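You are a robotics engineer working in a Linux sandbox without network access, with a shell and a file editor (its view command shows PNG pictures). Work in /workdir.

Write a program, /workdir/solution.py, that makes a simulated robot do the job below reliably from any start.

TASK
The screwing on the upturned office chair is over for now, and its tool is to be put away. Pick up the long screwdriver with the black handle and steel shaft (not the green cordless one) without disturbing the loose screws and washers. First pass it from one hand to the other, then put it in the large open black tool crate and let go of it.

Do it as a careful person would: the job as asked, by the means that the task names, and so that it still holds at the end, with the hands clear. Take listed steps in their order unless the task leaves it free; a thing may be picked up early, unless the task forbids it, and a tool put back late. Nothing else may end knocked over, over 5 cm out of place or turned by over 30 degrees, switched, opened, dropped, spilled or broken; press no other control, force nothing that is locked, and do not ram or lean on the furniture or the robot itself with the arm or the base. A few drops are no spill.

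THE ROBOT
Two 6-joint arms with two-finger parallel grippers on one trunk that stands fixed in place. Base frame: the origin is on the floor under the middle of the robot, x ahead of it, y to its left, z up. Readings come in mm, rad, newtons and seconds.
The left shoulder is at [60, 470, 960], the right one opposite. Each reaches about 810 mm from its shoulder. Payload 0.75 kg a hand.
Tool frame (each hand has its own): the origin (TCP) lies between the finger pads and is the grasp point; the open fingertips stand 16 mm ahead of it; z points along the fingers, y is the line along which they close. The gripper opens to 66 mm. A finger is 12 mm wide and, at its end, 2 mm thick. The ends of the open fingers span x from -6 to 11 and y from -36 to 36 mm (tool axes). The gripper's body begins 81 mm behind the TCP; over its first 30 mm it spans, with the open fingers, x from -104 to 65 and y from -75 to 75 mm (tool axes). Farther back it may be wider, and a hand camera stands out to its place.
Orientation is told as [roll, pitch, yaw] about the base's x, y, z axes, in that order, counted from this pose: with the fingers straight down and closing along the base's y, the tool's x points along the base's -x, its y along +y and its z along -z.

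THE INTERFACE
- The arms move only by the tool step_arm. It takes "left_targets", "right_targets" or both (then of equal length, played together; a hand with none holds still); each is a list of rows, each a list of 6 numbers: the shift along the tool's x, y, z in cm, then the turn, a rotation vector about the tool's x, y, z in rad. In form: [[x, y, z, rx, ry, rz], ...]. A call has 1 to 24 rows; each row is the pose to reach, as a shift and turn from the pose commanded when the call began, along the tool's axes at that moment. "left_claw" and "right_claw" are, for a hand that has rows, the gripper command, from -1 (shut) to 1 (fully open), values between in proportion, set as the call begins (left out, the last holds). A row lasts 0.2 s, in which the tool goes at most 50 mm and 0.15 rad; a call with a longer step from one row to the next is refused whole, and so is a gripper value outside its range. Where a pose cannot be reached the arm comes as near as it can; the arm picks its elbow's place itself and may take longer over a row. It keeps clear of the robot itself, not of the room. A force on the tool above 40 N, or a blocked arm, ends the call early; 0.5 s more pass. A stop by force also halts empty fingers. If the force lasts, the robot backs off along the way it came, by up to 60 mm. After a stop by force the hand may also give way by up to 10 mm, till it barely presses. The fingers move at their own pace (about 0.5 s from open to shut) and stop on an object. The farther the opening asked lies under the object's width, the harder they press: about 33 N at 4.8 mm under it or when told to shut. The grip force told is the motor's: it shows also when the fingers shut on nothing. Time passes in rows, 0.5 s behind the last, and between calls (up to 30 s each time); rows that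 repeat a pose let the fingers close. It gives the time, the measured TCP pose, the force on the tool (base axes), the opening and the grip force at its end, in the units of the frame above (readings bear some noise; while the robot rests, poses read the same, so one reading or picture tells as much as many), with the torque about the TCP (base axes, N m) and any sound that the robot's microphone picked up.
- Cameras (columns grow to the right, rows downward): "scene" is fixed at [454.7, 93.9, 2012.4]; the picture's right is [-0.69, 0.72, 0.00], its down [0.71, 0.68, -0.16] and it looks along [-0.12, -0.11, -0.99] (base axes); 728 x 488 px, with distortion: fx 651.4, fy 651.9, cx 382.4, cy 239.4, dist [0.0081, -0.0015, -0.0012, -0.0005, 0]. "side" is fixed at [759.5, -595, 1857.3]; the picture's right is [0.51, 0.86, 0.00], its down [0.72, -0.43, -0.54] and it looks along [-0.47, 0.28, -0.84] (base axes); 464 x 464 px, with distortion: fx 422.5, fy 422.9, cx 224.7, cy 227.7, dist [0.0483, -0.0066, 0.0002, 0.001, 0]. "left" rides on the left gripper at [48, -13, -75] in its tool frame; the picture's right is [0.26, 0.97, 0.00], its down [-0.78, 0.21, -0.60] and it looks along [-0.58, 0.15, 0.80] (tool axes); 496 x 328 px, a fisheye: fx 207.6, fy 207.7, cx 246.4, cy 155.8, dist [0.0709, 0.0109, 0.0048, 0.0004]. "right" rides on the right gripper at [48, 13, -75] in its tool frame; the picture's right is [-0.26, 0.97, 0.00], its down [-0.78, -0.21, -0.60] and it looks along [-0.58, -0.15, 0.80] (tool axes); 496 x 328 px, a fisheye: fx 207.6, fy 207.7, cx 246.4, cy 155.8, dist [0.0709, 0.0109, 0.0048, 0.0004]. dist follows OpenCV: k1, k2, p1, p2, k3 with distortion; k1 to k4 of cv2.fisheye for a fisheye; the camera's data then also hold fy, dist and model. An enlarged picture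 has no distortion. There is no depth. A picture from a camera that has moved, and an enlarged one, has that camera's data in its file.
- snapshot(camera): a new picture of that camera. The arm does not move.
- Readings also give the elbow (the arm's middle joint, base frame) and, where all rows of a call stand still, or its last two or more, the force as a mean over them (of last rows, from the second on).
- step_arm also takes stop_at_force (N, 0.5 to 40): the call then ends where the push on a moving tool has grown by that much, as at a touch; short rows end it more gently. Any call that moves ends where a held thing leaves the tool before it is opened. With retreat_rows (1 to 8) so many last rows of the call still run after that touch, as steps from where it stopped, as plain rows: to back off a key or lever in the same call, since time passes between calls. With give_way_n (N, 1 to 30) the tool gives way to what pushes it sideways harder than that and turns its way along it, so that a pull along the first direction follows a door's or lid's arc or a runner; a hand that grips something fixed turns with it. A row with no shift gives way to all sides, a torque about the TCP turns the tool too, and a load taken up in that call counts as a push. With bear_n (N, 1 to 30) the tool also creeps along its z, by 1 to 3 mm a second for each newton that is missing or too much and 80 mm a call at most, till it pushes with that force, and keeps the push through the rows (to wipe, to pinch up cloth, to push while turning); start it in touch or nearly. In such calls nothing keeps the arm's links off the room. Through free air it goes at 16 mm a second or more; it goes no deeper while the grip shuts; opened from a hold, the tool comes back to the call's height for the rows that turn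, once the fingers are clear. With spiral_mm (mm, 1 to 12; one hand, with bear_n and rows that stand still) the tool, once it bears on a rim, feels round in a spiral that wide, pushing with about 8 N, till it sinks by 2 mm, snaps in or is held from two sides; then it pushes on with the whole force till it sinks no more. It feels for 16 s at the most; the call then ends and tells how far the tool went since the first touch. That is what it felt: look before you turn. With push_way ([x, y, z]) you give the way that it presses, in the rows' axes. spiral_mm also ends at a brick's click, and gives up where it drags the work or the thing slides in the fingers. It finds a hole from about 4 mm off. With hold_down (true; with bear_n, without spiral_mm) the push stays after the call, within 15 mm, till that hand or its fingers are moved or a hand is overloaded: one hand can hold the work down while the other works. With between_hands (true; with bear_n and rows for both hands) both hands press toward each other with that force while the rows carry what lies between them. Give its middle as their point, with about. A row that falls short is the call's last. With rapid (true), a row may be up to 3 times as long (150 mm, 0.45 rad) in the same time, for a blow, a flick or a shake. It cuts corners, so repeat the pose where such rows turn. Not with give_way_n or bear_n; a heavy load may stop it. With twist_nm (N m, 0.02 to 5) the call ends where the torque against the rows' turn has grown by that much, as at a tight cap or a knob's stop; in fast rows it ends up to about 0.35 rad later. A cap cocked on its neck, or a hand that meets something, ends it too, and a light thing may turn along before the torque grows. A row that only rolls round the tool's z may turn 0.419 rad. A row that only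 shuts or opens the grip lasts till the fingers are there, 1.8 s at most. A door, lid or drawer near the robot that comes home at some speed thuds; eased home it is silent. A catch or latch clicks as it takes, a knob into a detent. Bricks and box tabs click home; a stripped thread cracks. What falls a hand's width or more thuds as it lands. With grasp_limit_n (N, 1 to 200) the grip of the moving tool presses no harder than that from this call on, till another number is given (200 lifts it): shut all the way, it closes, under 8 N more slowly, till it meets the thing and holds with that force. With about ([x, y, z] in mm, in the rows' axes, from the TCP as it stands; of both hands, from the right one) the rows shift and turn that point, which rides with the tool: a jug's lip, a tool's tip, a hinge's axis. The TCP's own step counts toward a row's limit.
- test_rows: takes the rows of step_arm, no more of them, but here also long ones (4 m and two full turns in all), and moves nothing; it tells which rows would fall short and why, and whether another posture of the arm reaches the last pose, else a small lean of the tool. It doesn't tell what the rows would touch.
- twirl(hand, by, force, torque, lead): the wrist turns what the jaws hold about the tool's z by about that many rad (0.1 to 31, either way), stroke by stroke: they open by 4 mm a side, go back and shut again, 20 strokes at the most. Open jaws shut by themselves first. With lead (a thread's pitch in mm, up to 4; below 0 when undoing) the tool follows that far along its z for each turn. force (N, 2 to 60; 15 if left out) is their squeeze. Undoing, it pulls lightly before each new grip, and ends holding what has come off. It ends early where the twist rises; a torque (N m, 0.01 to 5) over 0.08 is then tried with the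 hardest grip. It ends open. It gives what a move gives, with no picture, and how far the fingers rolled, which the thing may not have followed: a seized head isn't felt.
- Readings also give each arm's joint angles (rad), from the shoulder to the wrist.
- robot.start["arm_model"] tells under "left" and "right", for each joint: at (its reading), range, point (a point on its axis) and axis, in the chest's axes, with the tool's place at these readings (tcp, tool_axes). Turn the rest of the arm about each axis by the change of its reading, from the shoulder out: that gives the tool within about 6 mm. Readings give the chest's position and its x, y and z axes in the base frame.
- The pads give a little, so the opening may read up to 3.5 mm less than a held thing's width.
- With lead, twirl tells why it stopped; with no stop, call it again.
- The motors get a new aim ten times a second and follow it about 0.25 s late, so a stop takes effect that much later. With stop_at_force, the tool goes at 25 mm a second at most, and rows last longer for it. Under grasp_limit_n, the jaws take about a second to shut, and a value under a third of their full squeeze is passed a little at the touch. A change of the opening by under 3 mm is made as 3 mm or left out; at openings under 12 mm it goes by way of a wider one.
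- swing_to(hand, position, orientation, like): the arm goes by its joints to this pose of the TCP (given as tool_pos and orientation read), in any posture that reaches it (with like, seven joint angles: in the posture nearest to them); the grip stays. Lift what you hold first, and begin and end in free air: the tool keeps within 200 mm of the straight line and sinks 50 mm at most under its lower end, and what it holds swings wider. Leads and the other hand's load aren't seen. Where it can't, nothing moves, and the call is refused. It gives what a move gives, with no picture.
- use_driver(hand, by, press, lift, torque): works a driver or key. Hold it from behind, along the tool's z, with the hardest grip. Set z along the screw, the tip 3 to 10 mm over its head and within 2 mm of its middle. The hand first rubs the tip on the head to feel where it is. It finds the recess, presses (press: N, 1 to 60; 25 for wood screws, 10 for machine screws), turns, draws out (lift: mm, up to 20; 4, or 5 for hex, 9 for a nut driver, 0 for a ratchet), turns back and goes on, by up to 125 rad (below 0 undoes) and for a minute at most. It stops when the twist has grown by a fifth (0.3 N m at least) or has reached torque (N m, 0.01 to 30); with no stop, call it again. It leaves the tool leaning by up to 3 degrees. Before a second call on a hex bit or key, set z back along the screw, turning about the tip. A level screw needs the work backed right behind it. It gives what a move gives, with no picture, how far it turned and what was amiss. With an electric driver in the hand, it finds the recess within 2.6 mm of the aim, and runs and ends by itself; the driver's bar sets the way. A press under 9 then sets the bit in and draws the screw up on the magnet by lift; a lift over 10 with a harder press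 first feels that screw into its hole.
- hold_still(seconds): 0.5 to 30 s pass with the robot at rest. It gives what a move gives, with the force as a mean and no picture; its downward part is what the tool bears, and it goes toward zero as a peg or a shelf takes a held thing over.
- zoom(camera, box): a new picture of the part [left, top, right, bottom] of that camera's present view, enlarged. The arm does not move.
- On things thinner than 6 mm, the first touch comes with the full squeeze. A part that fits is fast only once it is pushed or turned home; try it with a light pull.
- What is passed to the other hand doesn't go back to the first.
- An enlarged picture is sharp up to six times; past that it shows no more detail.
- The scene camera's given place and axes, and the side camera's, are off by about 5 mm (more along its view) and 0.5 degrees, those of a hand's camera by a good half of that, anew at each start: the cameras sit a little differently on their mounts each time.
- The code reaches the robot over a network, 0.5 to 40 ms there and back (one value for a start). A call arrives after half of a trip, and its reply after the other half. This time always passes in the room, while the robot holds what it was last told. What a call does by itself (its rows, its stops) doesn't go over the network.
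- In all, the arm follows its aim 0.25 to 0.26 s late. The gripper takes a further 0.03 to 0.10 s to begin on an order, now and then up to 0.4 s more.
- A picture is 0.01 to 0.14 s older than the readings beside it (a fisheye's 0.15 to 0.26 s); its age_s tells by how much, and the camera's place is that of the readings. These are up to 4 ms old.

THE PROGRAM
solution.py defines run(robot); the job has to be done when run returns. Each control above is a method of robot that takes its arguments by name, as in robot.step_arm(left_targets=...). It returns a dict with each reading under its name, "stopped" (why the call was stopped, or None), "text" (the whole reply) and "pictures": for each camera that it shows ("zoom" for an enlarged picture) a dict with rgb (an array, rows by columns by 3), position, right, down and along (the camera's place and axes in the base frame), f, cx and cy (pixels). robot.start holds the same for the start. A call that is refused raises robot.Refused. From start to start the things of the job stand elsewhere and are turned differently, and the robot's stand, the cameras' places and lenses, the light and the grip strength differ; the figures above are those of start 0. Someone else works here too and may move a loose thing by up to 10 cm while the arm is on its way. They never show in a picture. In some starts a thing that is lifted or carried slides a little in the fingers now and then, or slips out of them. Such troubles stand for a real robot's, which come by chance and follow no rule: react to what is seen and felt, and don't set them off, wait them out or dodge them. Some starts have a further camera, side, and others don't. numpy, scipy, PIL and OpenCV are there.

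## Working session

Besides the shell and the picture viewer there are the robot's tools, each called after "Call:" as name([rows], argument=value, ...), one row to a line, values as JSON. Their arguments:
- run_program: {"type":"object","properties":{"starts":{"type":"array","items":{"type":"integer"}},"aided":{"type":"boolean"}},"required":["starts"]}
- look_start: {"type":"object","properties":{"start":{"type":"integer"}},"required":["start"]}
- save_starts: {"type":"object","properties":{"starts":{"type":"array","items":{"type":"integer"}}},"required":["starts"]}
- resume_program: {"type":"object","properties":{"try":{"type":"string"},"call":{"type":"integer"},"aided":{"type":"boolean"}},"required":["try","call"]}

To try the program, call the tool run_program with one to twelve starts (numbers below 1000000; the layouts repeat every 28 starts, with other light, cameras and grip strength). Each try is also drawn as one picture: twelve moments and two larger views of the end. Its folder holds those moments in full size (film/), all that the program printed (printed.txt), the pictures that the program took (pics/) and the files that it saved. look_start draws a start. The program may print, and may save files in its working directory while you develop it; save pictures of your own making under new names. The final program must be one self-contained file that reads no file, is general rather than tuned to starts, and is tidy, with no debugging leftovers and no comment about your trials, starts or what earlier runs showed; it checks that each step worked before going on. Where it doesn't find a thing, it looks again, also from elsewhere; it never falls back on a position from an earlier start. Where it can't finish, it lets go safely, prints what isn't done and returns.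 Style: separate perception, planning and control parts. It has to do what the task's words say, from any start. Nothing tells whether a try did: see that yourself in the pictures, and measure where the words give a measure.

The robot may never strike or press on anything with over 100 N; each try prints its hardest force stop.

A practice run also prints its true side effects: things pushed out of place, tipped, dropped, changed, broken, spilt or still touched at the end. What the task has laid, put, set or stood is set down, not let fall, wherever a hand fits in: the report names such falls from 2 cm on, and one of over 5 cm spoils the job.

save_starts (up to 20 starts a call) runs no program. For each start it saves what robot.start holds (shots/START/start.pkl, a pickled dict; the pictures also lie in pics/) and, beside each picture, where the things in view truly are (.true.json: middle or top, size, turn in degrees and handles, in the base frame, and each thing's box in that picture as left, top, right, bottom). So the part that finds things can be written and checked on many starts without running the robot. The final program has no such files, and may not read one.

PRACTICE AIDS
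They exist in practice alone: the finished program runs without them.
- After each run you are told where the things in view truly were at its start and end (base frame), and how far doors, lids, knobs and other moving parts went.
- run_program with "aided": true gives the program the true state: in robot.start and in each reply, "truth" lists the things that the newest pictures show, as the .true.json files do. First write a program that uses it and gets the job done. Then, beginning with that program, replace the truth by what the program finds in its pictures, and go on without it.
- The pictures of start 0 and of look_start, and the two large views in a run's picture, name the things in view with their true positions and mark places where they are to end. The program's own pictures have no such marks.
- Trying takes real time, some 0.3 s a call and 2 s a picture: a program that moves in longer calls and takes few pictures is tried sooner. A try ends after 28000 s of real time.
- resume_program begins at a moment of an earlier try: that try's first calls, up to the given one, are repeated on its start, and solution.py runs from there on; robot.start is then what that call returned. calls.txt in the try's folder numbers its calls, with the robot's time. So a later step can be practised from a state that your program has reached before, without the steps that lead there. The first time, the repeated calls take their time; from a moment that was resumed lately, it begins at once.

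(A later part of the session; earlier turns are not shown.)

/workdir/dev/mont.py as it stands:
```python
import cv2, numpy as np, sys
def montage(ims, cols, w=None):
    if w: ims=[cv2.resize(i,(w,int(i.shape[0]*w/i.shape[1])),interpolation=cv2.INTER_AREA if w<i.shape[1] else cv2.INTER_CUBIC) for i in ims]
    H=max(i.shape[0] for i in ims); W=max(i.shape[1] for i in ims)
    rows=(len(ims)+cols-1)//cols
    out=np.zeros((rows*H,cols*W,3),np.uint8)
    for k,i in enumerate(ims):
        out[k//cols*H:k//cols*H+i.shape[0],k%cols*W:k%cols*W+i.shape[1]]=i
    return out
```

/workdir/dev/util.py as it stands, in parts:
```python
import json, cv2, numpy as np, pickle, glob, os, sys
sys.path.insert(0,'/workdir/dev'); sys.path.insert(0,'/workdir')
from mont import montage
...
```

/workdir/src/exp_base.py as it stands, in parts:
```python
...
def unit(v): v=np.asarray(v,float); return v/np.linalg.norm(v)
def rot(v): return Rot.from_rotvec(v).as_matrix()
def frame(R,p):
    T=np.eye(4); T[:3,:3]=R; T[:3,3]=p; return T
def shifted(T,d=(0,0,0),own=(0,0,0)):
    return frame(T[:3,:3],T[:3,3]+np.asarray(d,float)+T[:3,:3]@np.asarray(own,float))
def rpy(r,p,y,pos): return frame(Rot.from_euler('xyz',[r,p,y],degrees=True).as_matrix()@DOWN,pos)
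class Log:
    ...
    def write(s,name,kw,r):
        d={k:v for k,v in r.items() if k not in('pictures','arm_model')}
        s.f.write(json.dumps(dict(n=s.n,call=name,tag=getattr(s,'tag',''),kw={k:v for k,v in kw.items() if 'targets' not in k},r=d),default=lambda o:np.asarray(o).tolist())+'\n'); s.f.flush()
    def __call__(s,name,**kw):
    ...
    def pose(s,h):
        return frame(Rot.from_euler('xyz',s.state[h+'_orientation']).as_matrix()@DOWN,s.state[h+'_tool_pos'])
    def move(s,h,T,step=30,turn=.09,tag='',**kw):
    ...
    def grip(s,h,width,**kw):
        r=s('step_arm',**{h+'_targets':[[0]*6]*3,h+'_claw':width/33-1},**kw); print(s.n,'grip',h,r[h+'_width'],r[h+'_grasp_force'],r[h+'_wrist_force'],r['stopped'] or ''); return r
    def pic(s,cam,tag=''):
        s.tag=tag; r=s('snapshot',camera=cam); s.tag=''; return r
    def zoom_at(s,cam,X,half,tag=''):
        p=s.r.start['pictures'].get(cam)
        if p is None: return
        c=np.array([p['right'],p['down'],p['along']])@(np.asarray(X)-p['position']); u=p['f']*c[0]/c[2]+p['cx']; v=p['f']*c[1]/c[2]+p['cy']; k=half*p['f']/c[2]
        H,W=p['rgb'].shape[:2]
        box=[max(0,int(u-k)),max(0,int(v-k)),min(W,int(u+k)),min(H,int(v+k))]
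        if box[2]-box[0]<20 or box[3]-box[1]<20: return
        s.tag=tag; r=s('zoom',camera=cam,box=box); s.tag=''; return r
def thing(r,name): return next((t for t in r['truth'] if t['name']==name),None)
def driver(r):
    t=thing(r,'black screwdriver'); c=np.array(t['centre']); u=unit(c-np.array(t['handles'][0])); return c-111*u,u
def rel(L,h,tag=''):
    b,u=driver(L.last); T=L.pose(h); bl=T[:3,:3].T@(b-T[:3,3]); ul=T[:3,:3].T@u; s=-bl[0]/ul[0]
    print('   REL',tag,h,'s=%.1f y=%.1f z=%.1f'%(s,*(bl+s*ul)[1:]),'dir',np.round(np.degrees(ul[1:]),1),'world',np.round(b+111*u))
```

```bash
cd /workdir; head -42 runs/004_start0/printed.txt; cat > dev/show.py <<'E'
import sys; sys.path.insert(0,'/workdir/dev')
from util import *
def tags(run):
    return {d['n']:d for d in map(json.loads,open(run+'/log.jsonl'))} if os.path.exists(run+'/log.jsonl') else {}
if __name__=='__main__':
    run=sys.argv[1]; sel=sys.argv[2].split(','); cols=int(sys.argv[3]) if len(sys.argv)>3 else 4; w=int(sys.argv[4]) if len(sys.argv)>4 else 496
    T=tags(run); ims=[]
    for f in sorted(glob.glob(run+'/pics/*.png')):
        n,c=os.path.basename(f)[:-4].split('_'); n=int(n)
        if c in sel and n>0 or str(n) in sel:
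            i=cv2.imread(f); i=np.clip((i/255.)**0.75*255,0,255).astype(np.uint8)
            cv2.putText(i,f"{n} {c} {T.get(n,{}).get('tag','')}",(5,18),0,.6,(0,255,255),2); ims.append(i)
    cv2.imwrite('/workdir/dev/v.png',montage(ims,cols,w))
E
python3 dev/show.py runs/004_start0 right 4; cp dev/v.png dev/v1.png; python3 dev/show.py runs/004_start0 zoom 3 640; cp dev/v.png dev/v2.png; python3 dev/show.py runs/004_start0 33,37,40,45,47,49,55,58,72,74,77 4
```

```text
1 park left err [ 1.4 -0.7 -1.4] [-0.7  0.6  0.3] F [12.4, -3.3, 7.2] w 65.9 0.0 
2 in right err [-0.4  0.1 -3. ] [-0.8  0.8  0. ] F [5.9, -0.7, 2.3] w 65.9 0.0 
3 ready right err [2.6 0.5 5.4] [-0.  -1.7  0.4] F [-0.2, -1.1, 6.5] w 65.9 0.1 
roll 0
7 pre right err [-0.7 -3.3 -4.9] [-0.3  0.8 -0.3] F [-13.3, -7.4, -0.7] w 65.9 0.1 
9 hover right err [-0.9  3.3 -0.9] [-0.1  0.2 -0.3] F [-23.2, -9.1, -4.3] w 65.9 0.2 
10  right err [ 0.5  0.  -0.8] [0.  0.1 0.2] F [-13.4, -4.0, -1.4] w 65.9 0.0 
14  right err [ 3.  -0.8  5.9] [ 0.2 -0.4  0.1] F [2.0, 1.3, 5.0] w 65.9 0.1 
15  right err [-0.5 -1.1 -4.4] [-0.1 -0.   0.1] F [-5.0, -3.3, 0.6] w 65.9 0.1 
17 grip right 65.9 0.0 [-7.2, -3.6, 0.7] 
18 down right err [ 1.1 -0.1  3.4] [-0.  -0.3  0.1] F [2.6, 1.2, 5.6] w 65.9 0.0 
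   REL  right s=33.6 y=-0.9 z=6.5 dir [-0.1  0.2] world [ 593. -320.  838.]
20 grip right 34.7 33.0 [-7.4, -3.1, 5.2] 
   REL  right s=33.5 y=-0.7 z=6.1 dir [-0.1  0.2] world [ 593. -320.  838.]
22  right err [ -4.4  -0.2 -29.8] [-1.2  2.8  0.1] F [6.8, 3.3, -8.4] w 34.7 33.2 
   REL  right s=32.8 y=-0.2 z=6.2 dir [-0.5 -0.5] world [ 589. -323.  885.]
24  right err [ 2.5 -0.5  8.3] [ 0.2 -0.5 -0.4] F [16.6, 8.6, 0.0] w 34.6 32.8 
25  right err [-0.8 -1.4  1.1] [-0.3 -0.8 -0.3] F [12.4, 9.9, 1.2] w 34.6 32.6 
26 offer right err [-3.6 -3.3 10.8] [ 0.5 -1.1  0.2] F [-10.0, -9.7, 1.1] w 34.6 32.9 
27  right err [-0.1  1.   0.8] [-0.  -0.1  0.1] F [-9.4, -11.0, -0.9] w 34.6 33.0 
   REL  right s=40.6 y=-0.6 z=9.7 dir [0.1 4.7] world [400.  -5. 994.]
32 face left err [-4.2  2.8 -1.2] [ 0.6 -0.1 -0.4] F [-10.9, 9.5, -1.7] w 65.9 0.0 
35  left err [ 0.7  0.2 -0. ] [0.1 0.  0.1] F [-11.8, 13.1, 0.2] w 65.9 0.1 
36  left err [ 0.6 -0.5  0.5] [ 0.  -0.1  0.1] F [-11.4, 11.7, -1.1] w 65.9 0.1 
39  left err [0.  0.3 0.7] [ 0.2 -0.2  0.1] F [-11.4, 13.2, 1.5] w 65.9 0.2 
   REL  left s=85.9 y=1.1 z=-0.6 dir [-0.2  0.9] world [400.  -4. 994.]
44 grip left 21.9 32.8 [-9.1, 8.8, 1.1] 
   REL  left s=85.7 y=-0.8 z=-1.1 dir [-1.   0.6] world [401.  -5. 995.]
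   REL  right s=40.2 y=-1.0 z=9.5 dir [0.4 3.5] world [401.  -5. 995.]
46 grip right 65.4 0.1 [-1.2, -1.3, 1.8] 
   REL  left s=85.9 y=-0.5 z=-1.2 dir [-1.   0.6] world [401.  -5. 995.]
48  right err [  1.4   3.4 -11.3] [-0.6  1.   0.2] F [11.1, 10.8, -3.5] w 65.4 0.1 
   REL  left s=86.0 y=-0.6 z=-1.5 dir [-0.2  0.9] world [401.  -5. 995.]
51  right err [ 0.7 -1.8  3.2] [ 1.  -0.3  0. ] F [12.4, 3.7, 2.0] w 65.4 0.1 
53 over left err [-0.6  0.6  3. ] [-0.2 -0.  -0. ] F [13.2, -11.8, 0.2] w 21.8 32.6 
54  left err [-0.3  0.1  2.1] [-0.2 -0.5 -0.4] F [12.7, -9.4, 0.7] w 21.8 32.9 
   REL  left s=83.9 y=-1.6 z=0.1 dir [0.2 0.2] world [317. 206. 932.]
57  left err [ 3.6 -3.2  8.6] [-1.  -1.5 -0.1] F [3.5, -1.8, 5.4] w 21.8 33.0 
   REL  left s=84.2 y=-1.9 z=-0.4 dir [0.7 1. ] world [321. 203. 809.]
59  left err [ 0.  -0.1  0.7] [-0.   0.1  0.1] F [2.5, -1.7, 5.9] w 21.8 32.1 
    z 803.3
   REL  left s=84.3 y=-2.0 z=0.3 dir [0.7 1. ] world [321. 203. 803.]
```

View /workdir/dev/v1.png

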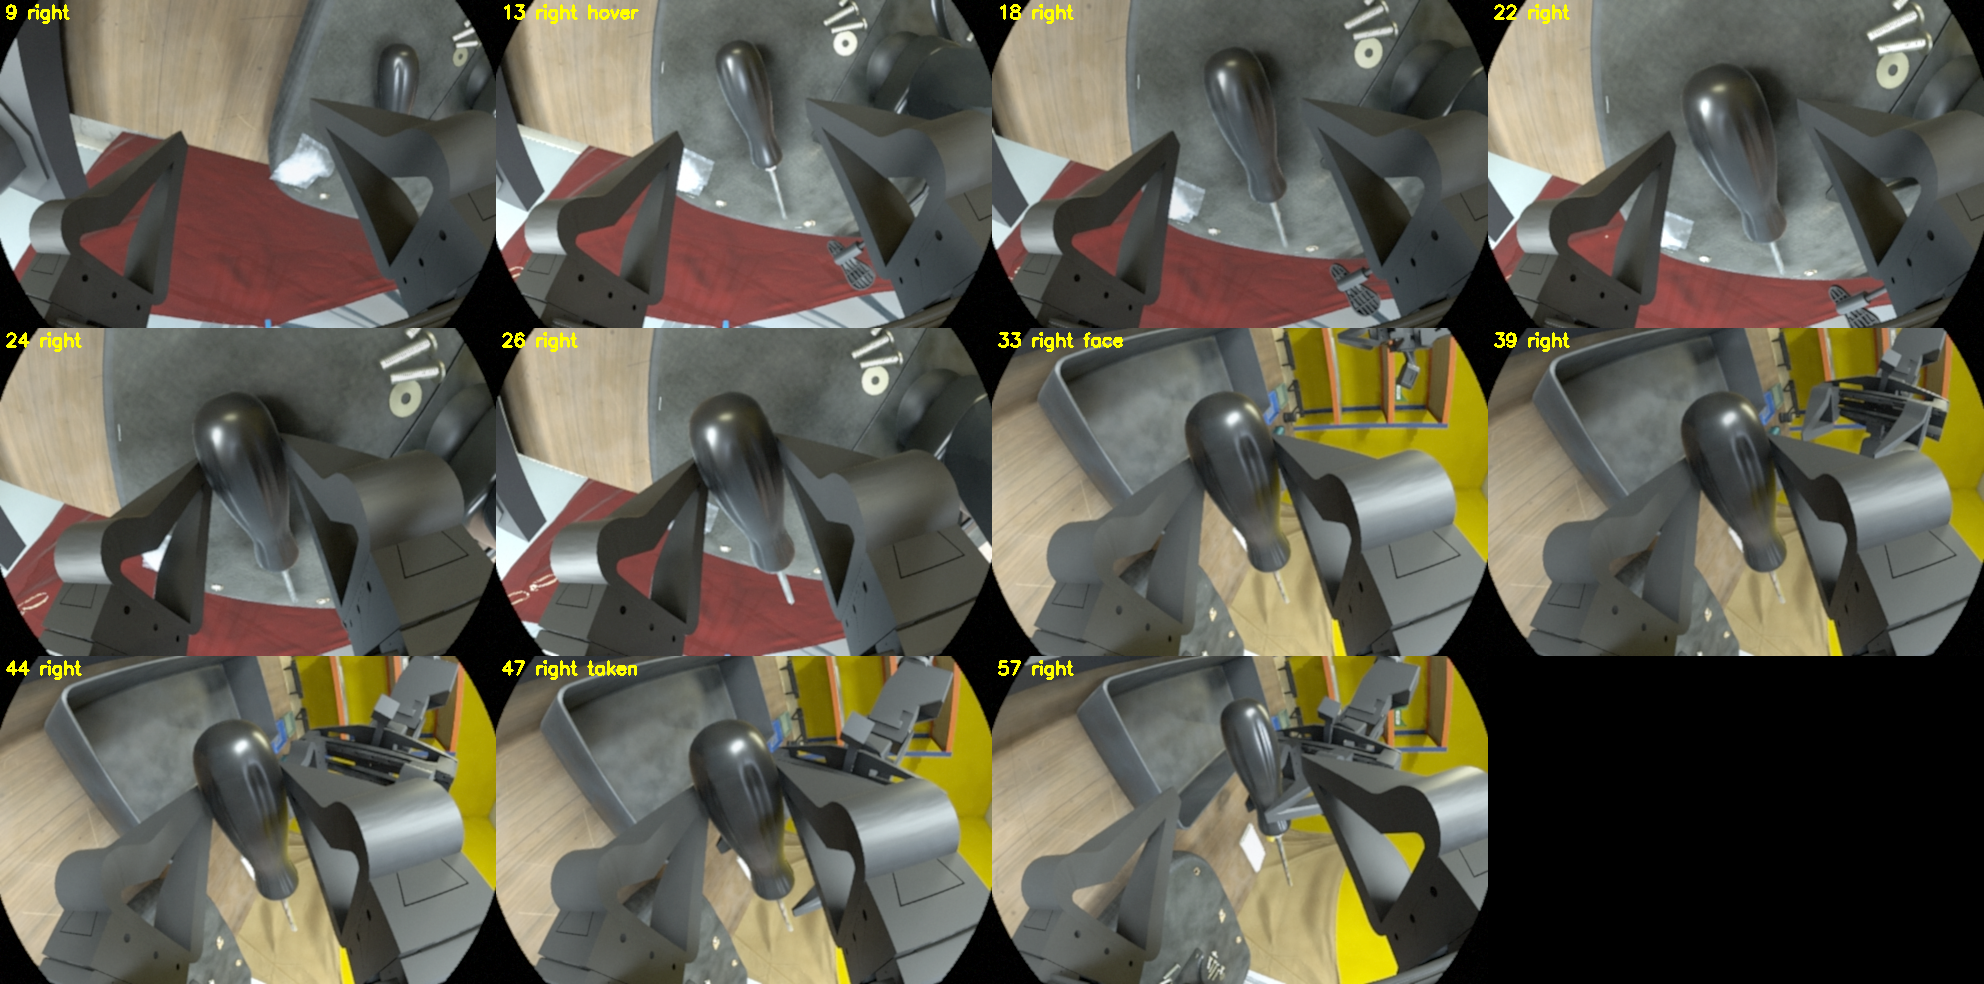

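View /workdir/dev/v2.png

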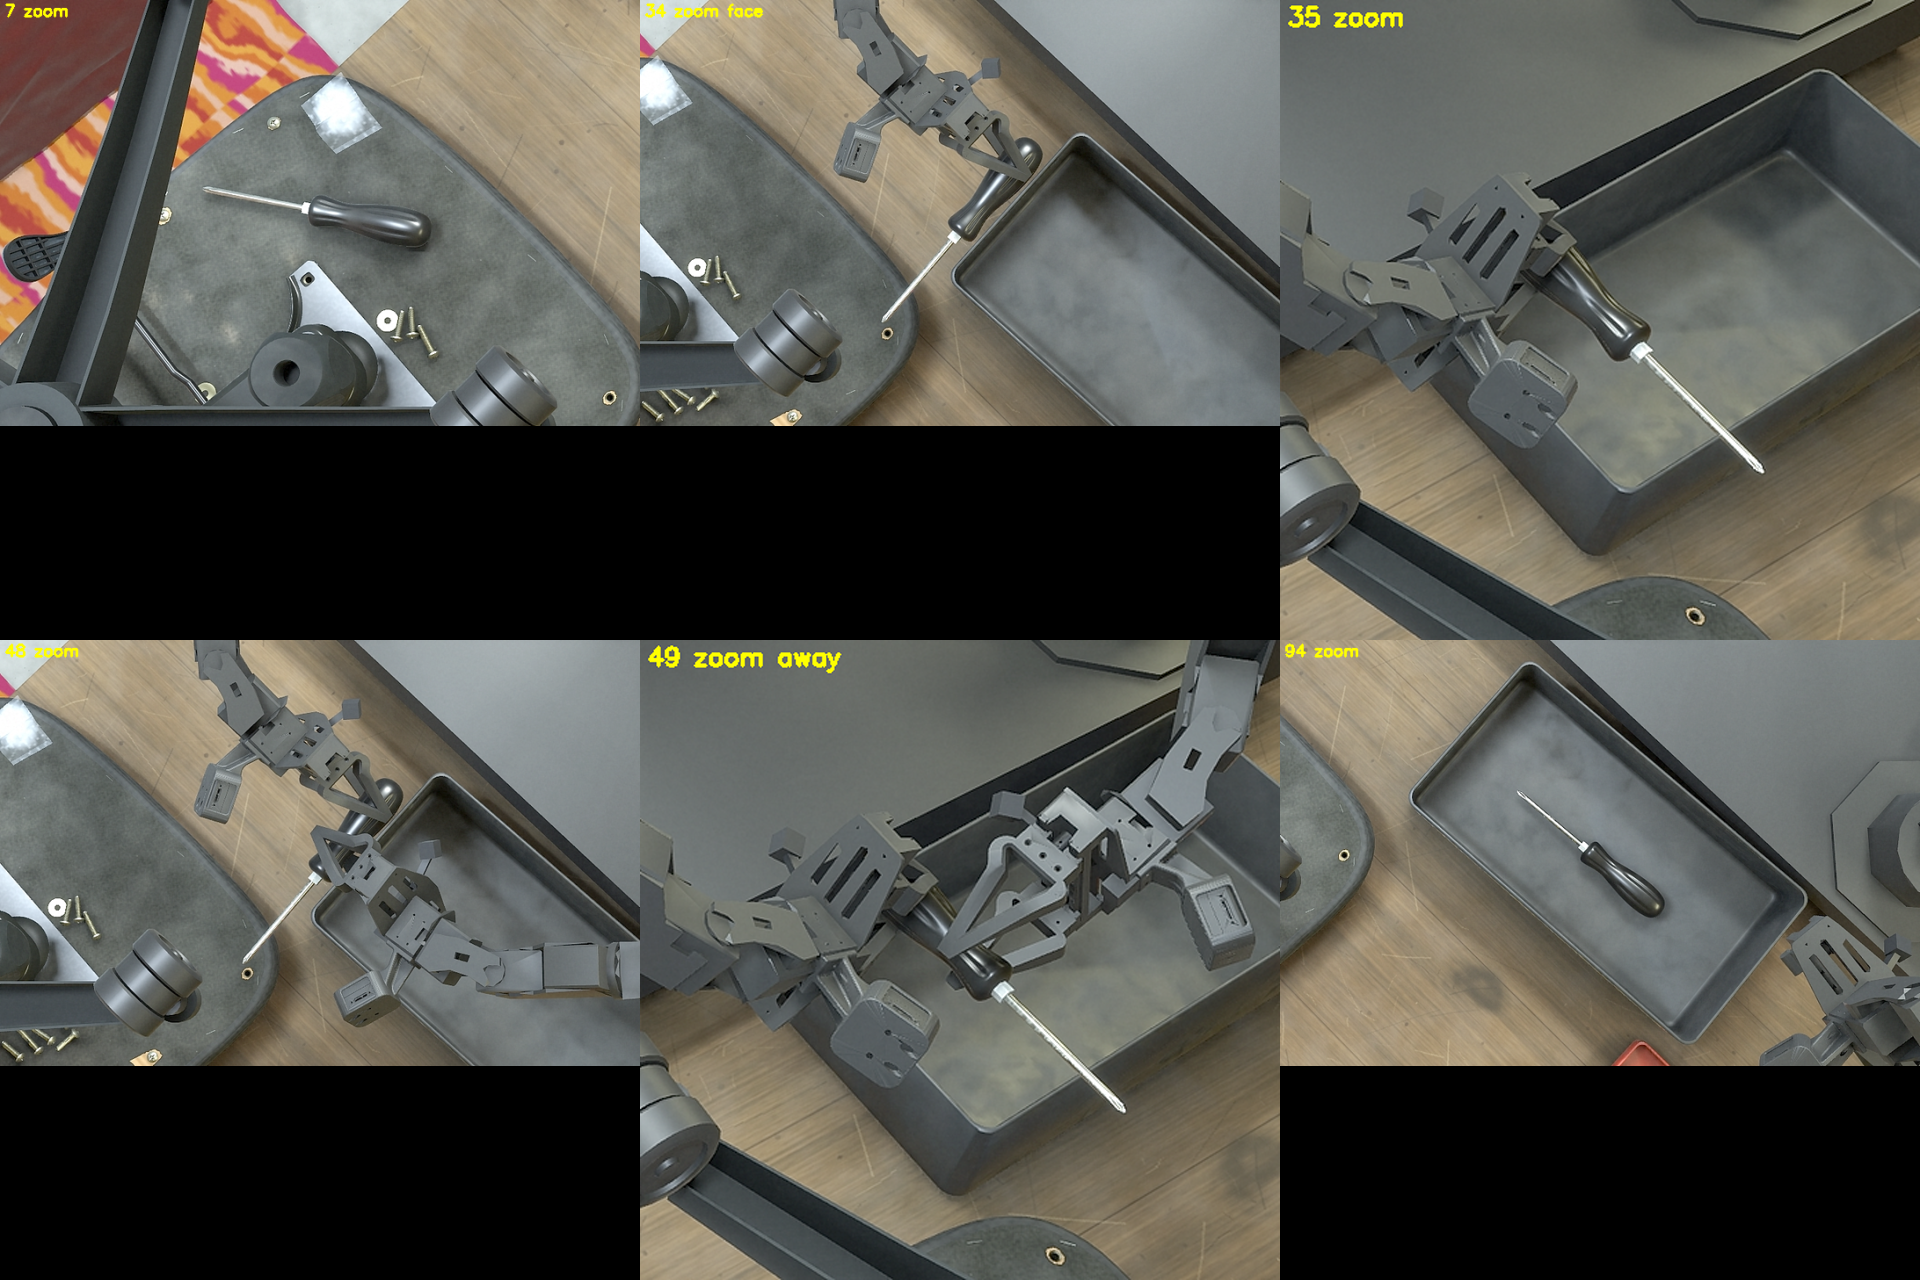

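View /workdir/dev/v.png

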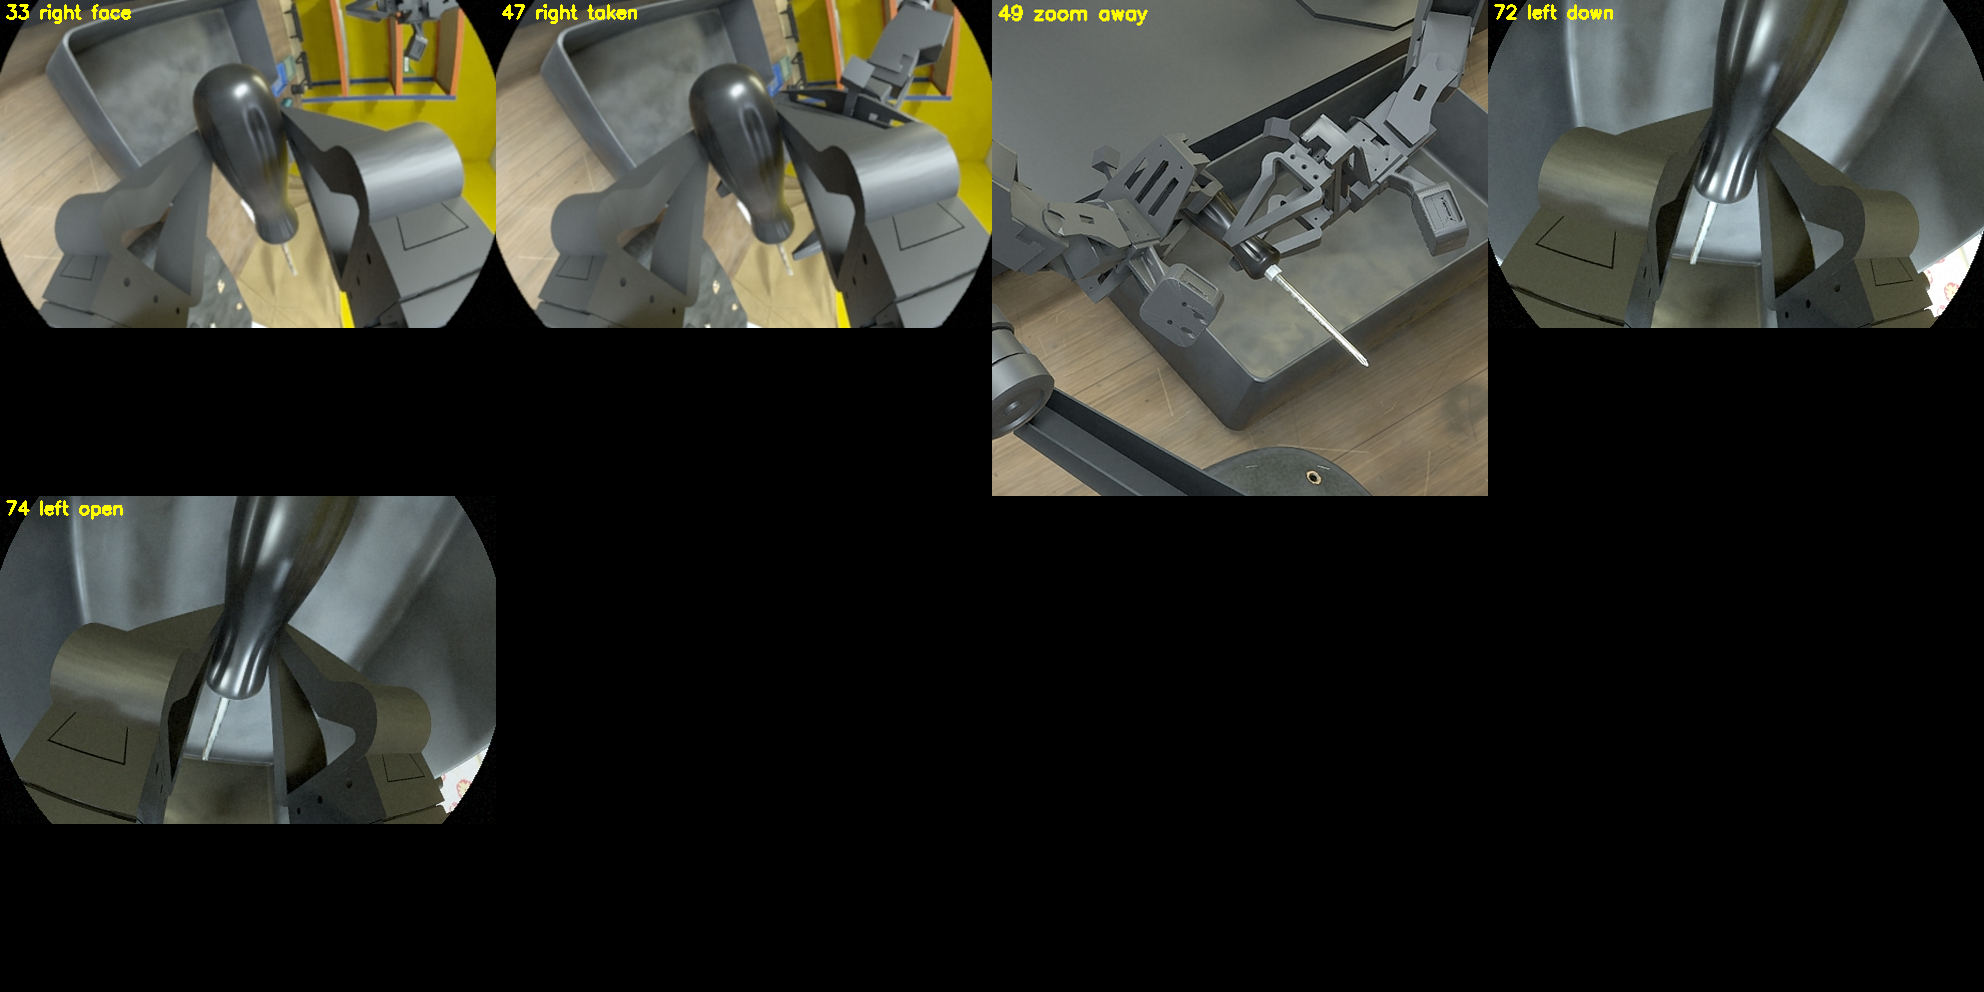

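```bash
cd /workdir; python3 - <<'E'
import json
last=None
for d in map(json.loads,open('runs/004_start0/log.jsonl')):
    c=[t for t in d['r']['truth'] if t['name']=='open tool crate']
    if c and (c[0]['centre'],c[0]['yaw'])!=last: last=(c[0]['centre'],c[0]['yaw']); print(d['n'],d['call'],d['tag'],last)
    if d['n'] in (18,20,22,51,52,53,54,57): r=d['r']; print(d['n'],r['time_s'],r['right_tool_pos'],r['left_tool_pos'],r['left_orientation'],r['left_joint angles'],r['right_joint angles'],[k for k in r if not k.startswith(('left_','right_','chest'))])
E
sed -n '15,26p;78,82p' runs/004_start0/calls.txt; python3 dev/show.py runs/004_start0 left 5 400
```

```text
0 start  ([319.0, 208.0, 800.0], 92.0)
18 25.2 [551.2, -255.1, 846.9] [290.0, 419.9, 1047.8] [-0.016, 0.007, -0.167] [0.201, -0.403, 0.0, 2.014, 0.016, 1.539, 0.031] [0.401, 0.761, 0.0, 1.114, 0.03, 1.269, 1.377] ['stopped', 'text', 'time_s', "right joints allow a turn about the tool's z of", 'truth']
20 26.5 [551.0, -255.1, 846.5] [289.9, 419.9, 1047.8] [-0.016, 0.007, -0.167] [0.201, -0.405, 0.0, 2.014, 0.016, 1.539, 0.031] [0.401, 0.761, 0.0, 1.114, 0.031, 1.269, 1.377] ['stopped', 'text', 'time_s', "right joints allow a turn about the tool's z of", 'truth']
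22 29.9 [547.1, -257.3, 893.6] [289.9, 419.9, 1047.9] [-0.016, 0.006, -0.168] [0.201, -0.405, 0.0, 2.014, 0.016, 1.539, 0.031] [0.4, 0.744, 0.0, 0.984, 0.031, 1.471, 1.382] ['stopped', 'text', 'time_s', "right joints allow a turn about the tool's z of", 'truth']
51 61.8 [290.7, -331.8, 1033.2] [376.4, -8.0, 994.2] [-1.129, 0.028, 0.078] [0.775, 0.358, 0.0, 1.7, 1.466, 0.653, -0.206] [0.41, -0.353, 0.0, 2.033, 0.178, 1.382, 0.382] ['stopped', 'text', 'time_s', "right joints allow a turn about the tool's z of", 'truth']
52 67.2 [289.8, -332.5, 1032.5] [338.9, 157.2, 938.8] [-0.337, -0.183, -1.053] [0.665, 0.236, 0.0, 1.723, 0.414, 1.178, -0.578] [0.41, -0.354, 0.0, 2.037, 0.176, 1.382, 0.382] ['stopped', 'text', 'time_s', "left joints allow a turn about the tool's z of", 'truth']
53 70.1 [289.5, -332.6, 1032.5] [317.5, 233.6, 933.0] [0.0, -0.003, -1.536] [0.742, 0.054, 0.0, 1.943, 0.002, 1.143, -0.796] [0.41, -0.356, 0.0, 2.039, 0.176, 1.382, 0.382] ['stopped', 'text', 'time_s', "left joints allow a turn about the tool's z of", 'truth']
54 71.2 [289.5, -332.7, 1032.5] [317.8, 233.1, 932.1] [0.009, -0.003, -1.543] [0.745, 0.054, 0.0, 1.946, -0.005, 1.134, -0.796] [0.41, -0.356, 0.0, 2.039, 0.176, 1.382, 0.382] ['stopped', 'text', 'time_s', "left joints allow a turn about the tool's z of", 'truth']
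57 75.0 [289.0, -332.7, 1032.5] [321.7, 229.8, 808.6] [0.025, -0.018, -1.537] [0.745, 0.302, 0.0, 2.094, -0.007, 0.716, -0.789] [0.41, -0.358, 0.0, 2.039, 0.176, 1.382, 0.382] ['stopped', 'text', 'time_s', "left joints allow a turn about the tool's z of", 'truth']
73 step_arm  ([311.0, 208.0, 800.0], 93.0)
15 20.7 s step_arm
16 20.7 s snapshot
17 21.9 s step_arm
18 25.2 s step_arm
19 25.2 s snapshot
20 26.5 s step_arm
21 26.5 s snapshot
22 29.9 s step_arm
23 29.9 s snapshot
24 32.4 s step_arm
25 35.9 s step_arm
26 39.8 s step_arm
78 98.3 s step_arm
79 99.7 s step_arm
80 99.7 s snapshot
81 99.7 s zoom
```

View /workdir/dev/v.png

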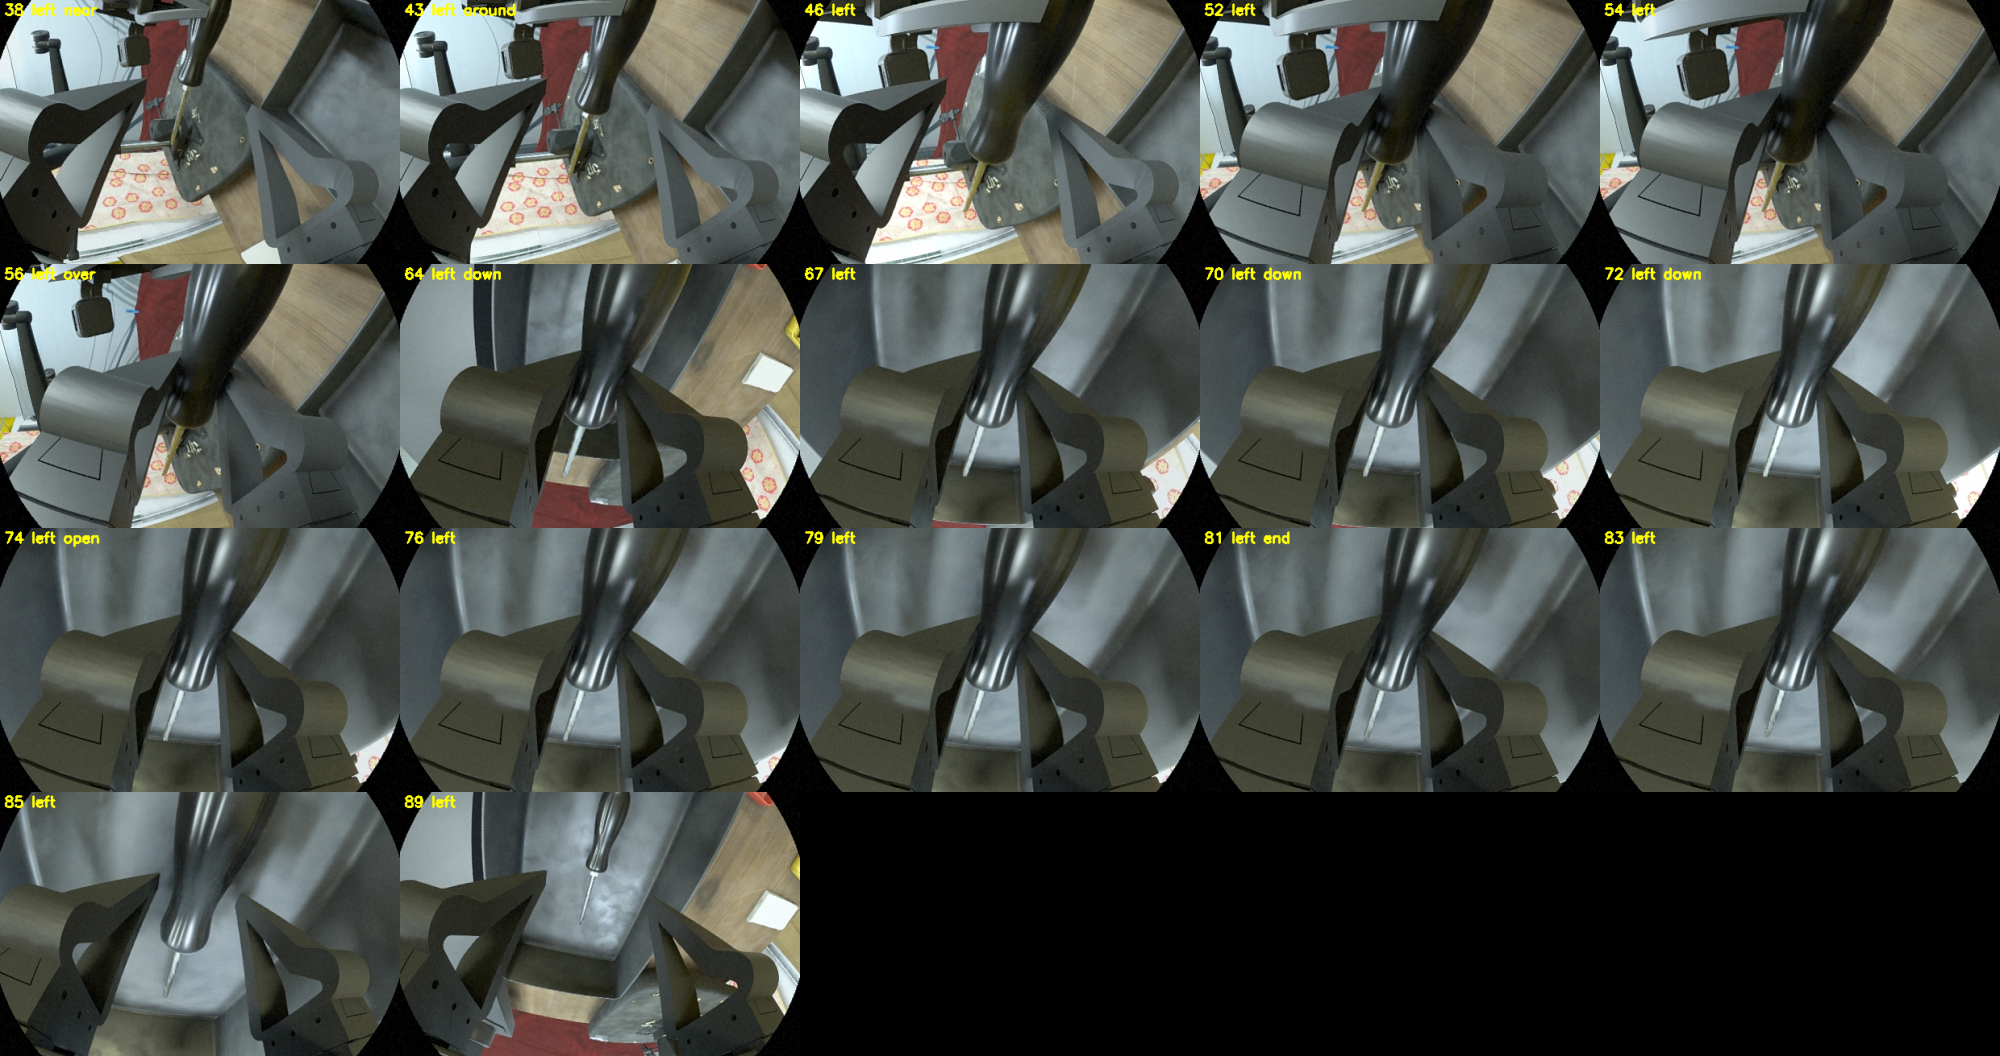

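```bash
cd /workdir; sed -i "s/kw={k:v for k,v in kw.items() if 'targets' not in k}/kw=kw/" src/exp_base.py
cat > src/exp1.py <<'E'
SR,SL=33,86
def plan(b,u):
    g=b+SR*u
    for roll in range(0,40,2):
        x=-u; z=unit(np.array([0,0,-1])+u*u[2]); z=rot(x*np.radians(roll))@z
        if z[0]<0 and roll: z=rot(x*np.radians(-2*roll))@z
        if np.linalg.norm(g-203*z-[60,-470,960])<590: break
    print('roll',roll)
    return frame(np.array([x,np.cross(z,x),z]).T,g-z*(2+roll*.35)),roll
def lost(L,h):
    if L.state[h+'_width']<5:
        print('LOST',L.n); L.pic(h,'lost'); L.pic('scene','lost'); print(driver(L.last)); return True
def run(robot):
    L=Log(robot); b,u=driver(robot.start); cr=thing(robot.start,'open tool crate'); side='side' in robot.start['pictures']
    L.move('left',rpy(0,0,-10,[270,440,1050]),tag='park')
    z0=L.pose('right')[2,3]
    L.move('right',rpy(0,0,0,[280,-450,z0]),tag='in')
    L.move('right',rpy(0,0,-30,[290,-470,950]),tag='ready')
    L.pic('scene','parked'); L.zoom_at('scene',b+111*u,200,'sd')
    if side: L.pic('side','parked'); L.zoom_at('side',b+111*u,200,'sd')
    L.pic('left','parked')
    G,roll=plan(b,u); H=shifted(G,own=(0,0,-80))
    L.move('right',shifted(H,(-100,-30,10)),tag='pre'); L.pic('right','pre')
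    L.move('right',H,tag='hover'); L.pic('right','hover'); L.pic('scene','hover')
    b,u=driver(L.last); G,roll=plan(b,u); H=shifted(G,own=(0,0,-80)); L.move('right',H,tag='hover'); L.pic('right','hover2')
    L.grip('right',66-roll*.7)
    L.move('right',shifted(G,own=(0,0,-42)),step=10); L.move('right',shifted(G,own=(0,0,-38))); L.pic('right','near'); rel(L,'right')
    L.move('right',shifted(G,own=(0,0,-15)),step=5,tag='down'); L.pic('right','around'); rel(L,'right')
    L.move('right',shifted(G,own=(0,0,8)),step=3,stop_at_force=6,tag='down'); L.pic('right','around'); rel(L,'right')
    L.grip('right',0); L.pic('right','shut'); rel(L,'right')
    L.move('right',H,step=10); L.pic('right','lifted'); rel(L,'right')
    if lost(L,'right'): return
    L.move('right',shifted(H,(-150,0,30))); L.pic('right','held'); rel(L,'right')
    if lost(L,'right'): return
    P=np.array([330,-20,1000.])
    L.move('right',rpy(20,0,-20,[330,-200,1000]))
    if lost(L,'right'): return
    R=rpy(70,0,0,P); L.move('right',R,tag='offer'); L.move('right',R); L.pic('right','offer'); rel(L,'right')
    if lost(L,'right'): return
    L.zoom_at('scene',P+[60,0,0],200,'offer')
    L.pic('scene'); b,u=driver(L.last)
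    x=-u; z=rot(np.radians([-70,0,0]))@[0,0,-1]; z=unit(z-x*(x@z)); G=frame(np.array([x,np.cross(z,x),z]).T,b+SL*u-5*z)
    L.move('left',shifted(G,own=(45,0,-100)),tag='face'); L.pic('left','face'); rel(L,'left')
    L.move('left',shifted(G,own=(25,0,-60))); L.pic('left','face2'); rel(L,'left')
    L.move('left',shifted(G,own=(0,0,-40))); L.pic('left','near'); L.pic('right','near')
    L.move('left',G,step=8,stop_at_force=10); L.pic('left','around'); rel(L,'left')
    L.grip('left',0); L.pic('left','both'); rel(L,'left'); rel(L,'right')
    L.grip('right',66)
    L.move('right',shifted(L.pose('right'),own=(0,0,-70)),step=12); L.pic('left','away'); L.pic('right','away'); rel(L,'left')
    if lost(L,'left'): return
    L.move('right',rpy(10,0,0,[280,-400,1030])); L.pic('scene','crate'); cr=thing(L.last,'open tool crate')
    c=np.array(cr['centre']); yaw=(cr['yaw']%180)-180
    T=rpy(0,0,yaw,[c[0],c[1],930]); T=shifted(T,own=(25,0,0))
    L.move('left',T,tag='over'); L.move('left',T); L.pic('left','over'); rel(L,'left')
    if lost(L,'left'): return
    L.move('left',shifted(T,(0,0,-60)),step=15); L.pic('left','mid'); rel(L,'left')
    L.move('left',shifted(T,(0,0,-135)),step=15); L.pic('left','low'); rel(L,'left')
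    r=L.move('left',shifted(T,(0,0,-170)),step=4,stop_at_force=4); L.pic('left','down'); print('    z',L.pose('left')[2,3]); rel(L,'left')
    L.grip('left',45); L.pic('left','open'); rel(L,'left')
    L.move('left',T,step=15); L.grip('left',66); L.pic('left','up')
    L.move('left',rpy(0,0,-10,[270,440,1050]),tag='park'); L.pic('scene','end'); L.zoom_at('scene',c,250,'end')
E
cat src/exp_base.py src/exp1.py > solution.py
```

```text
(no output)
```

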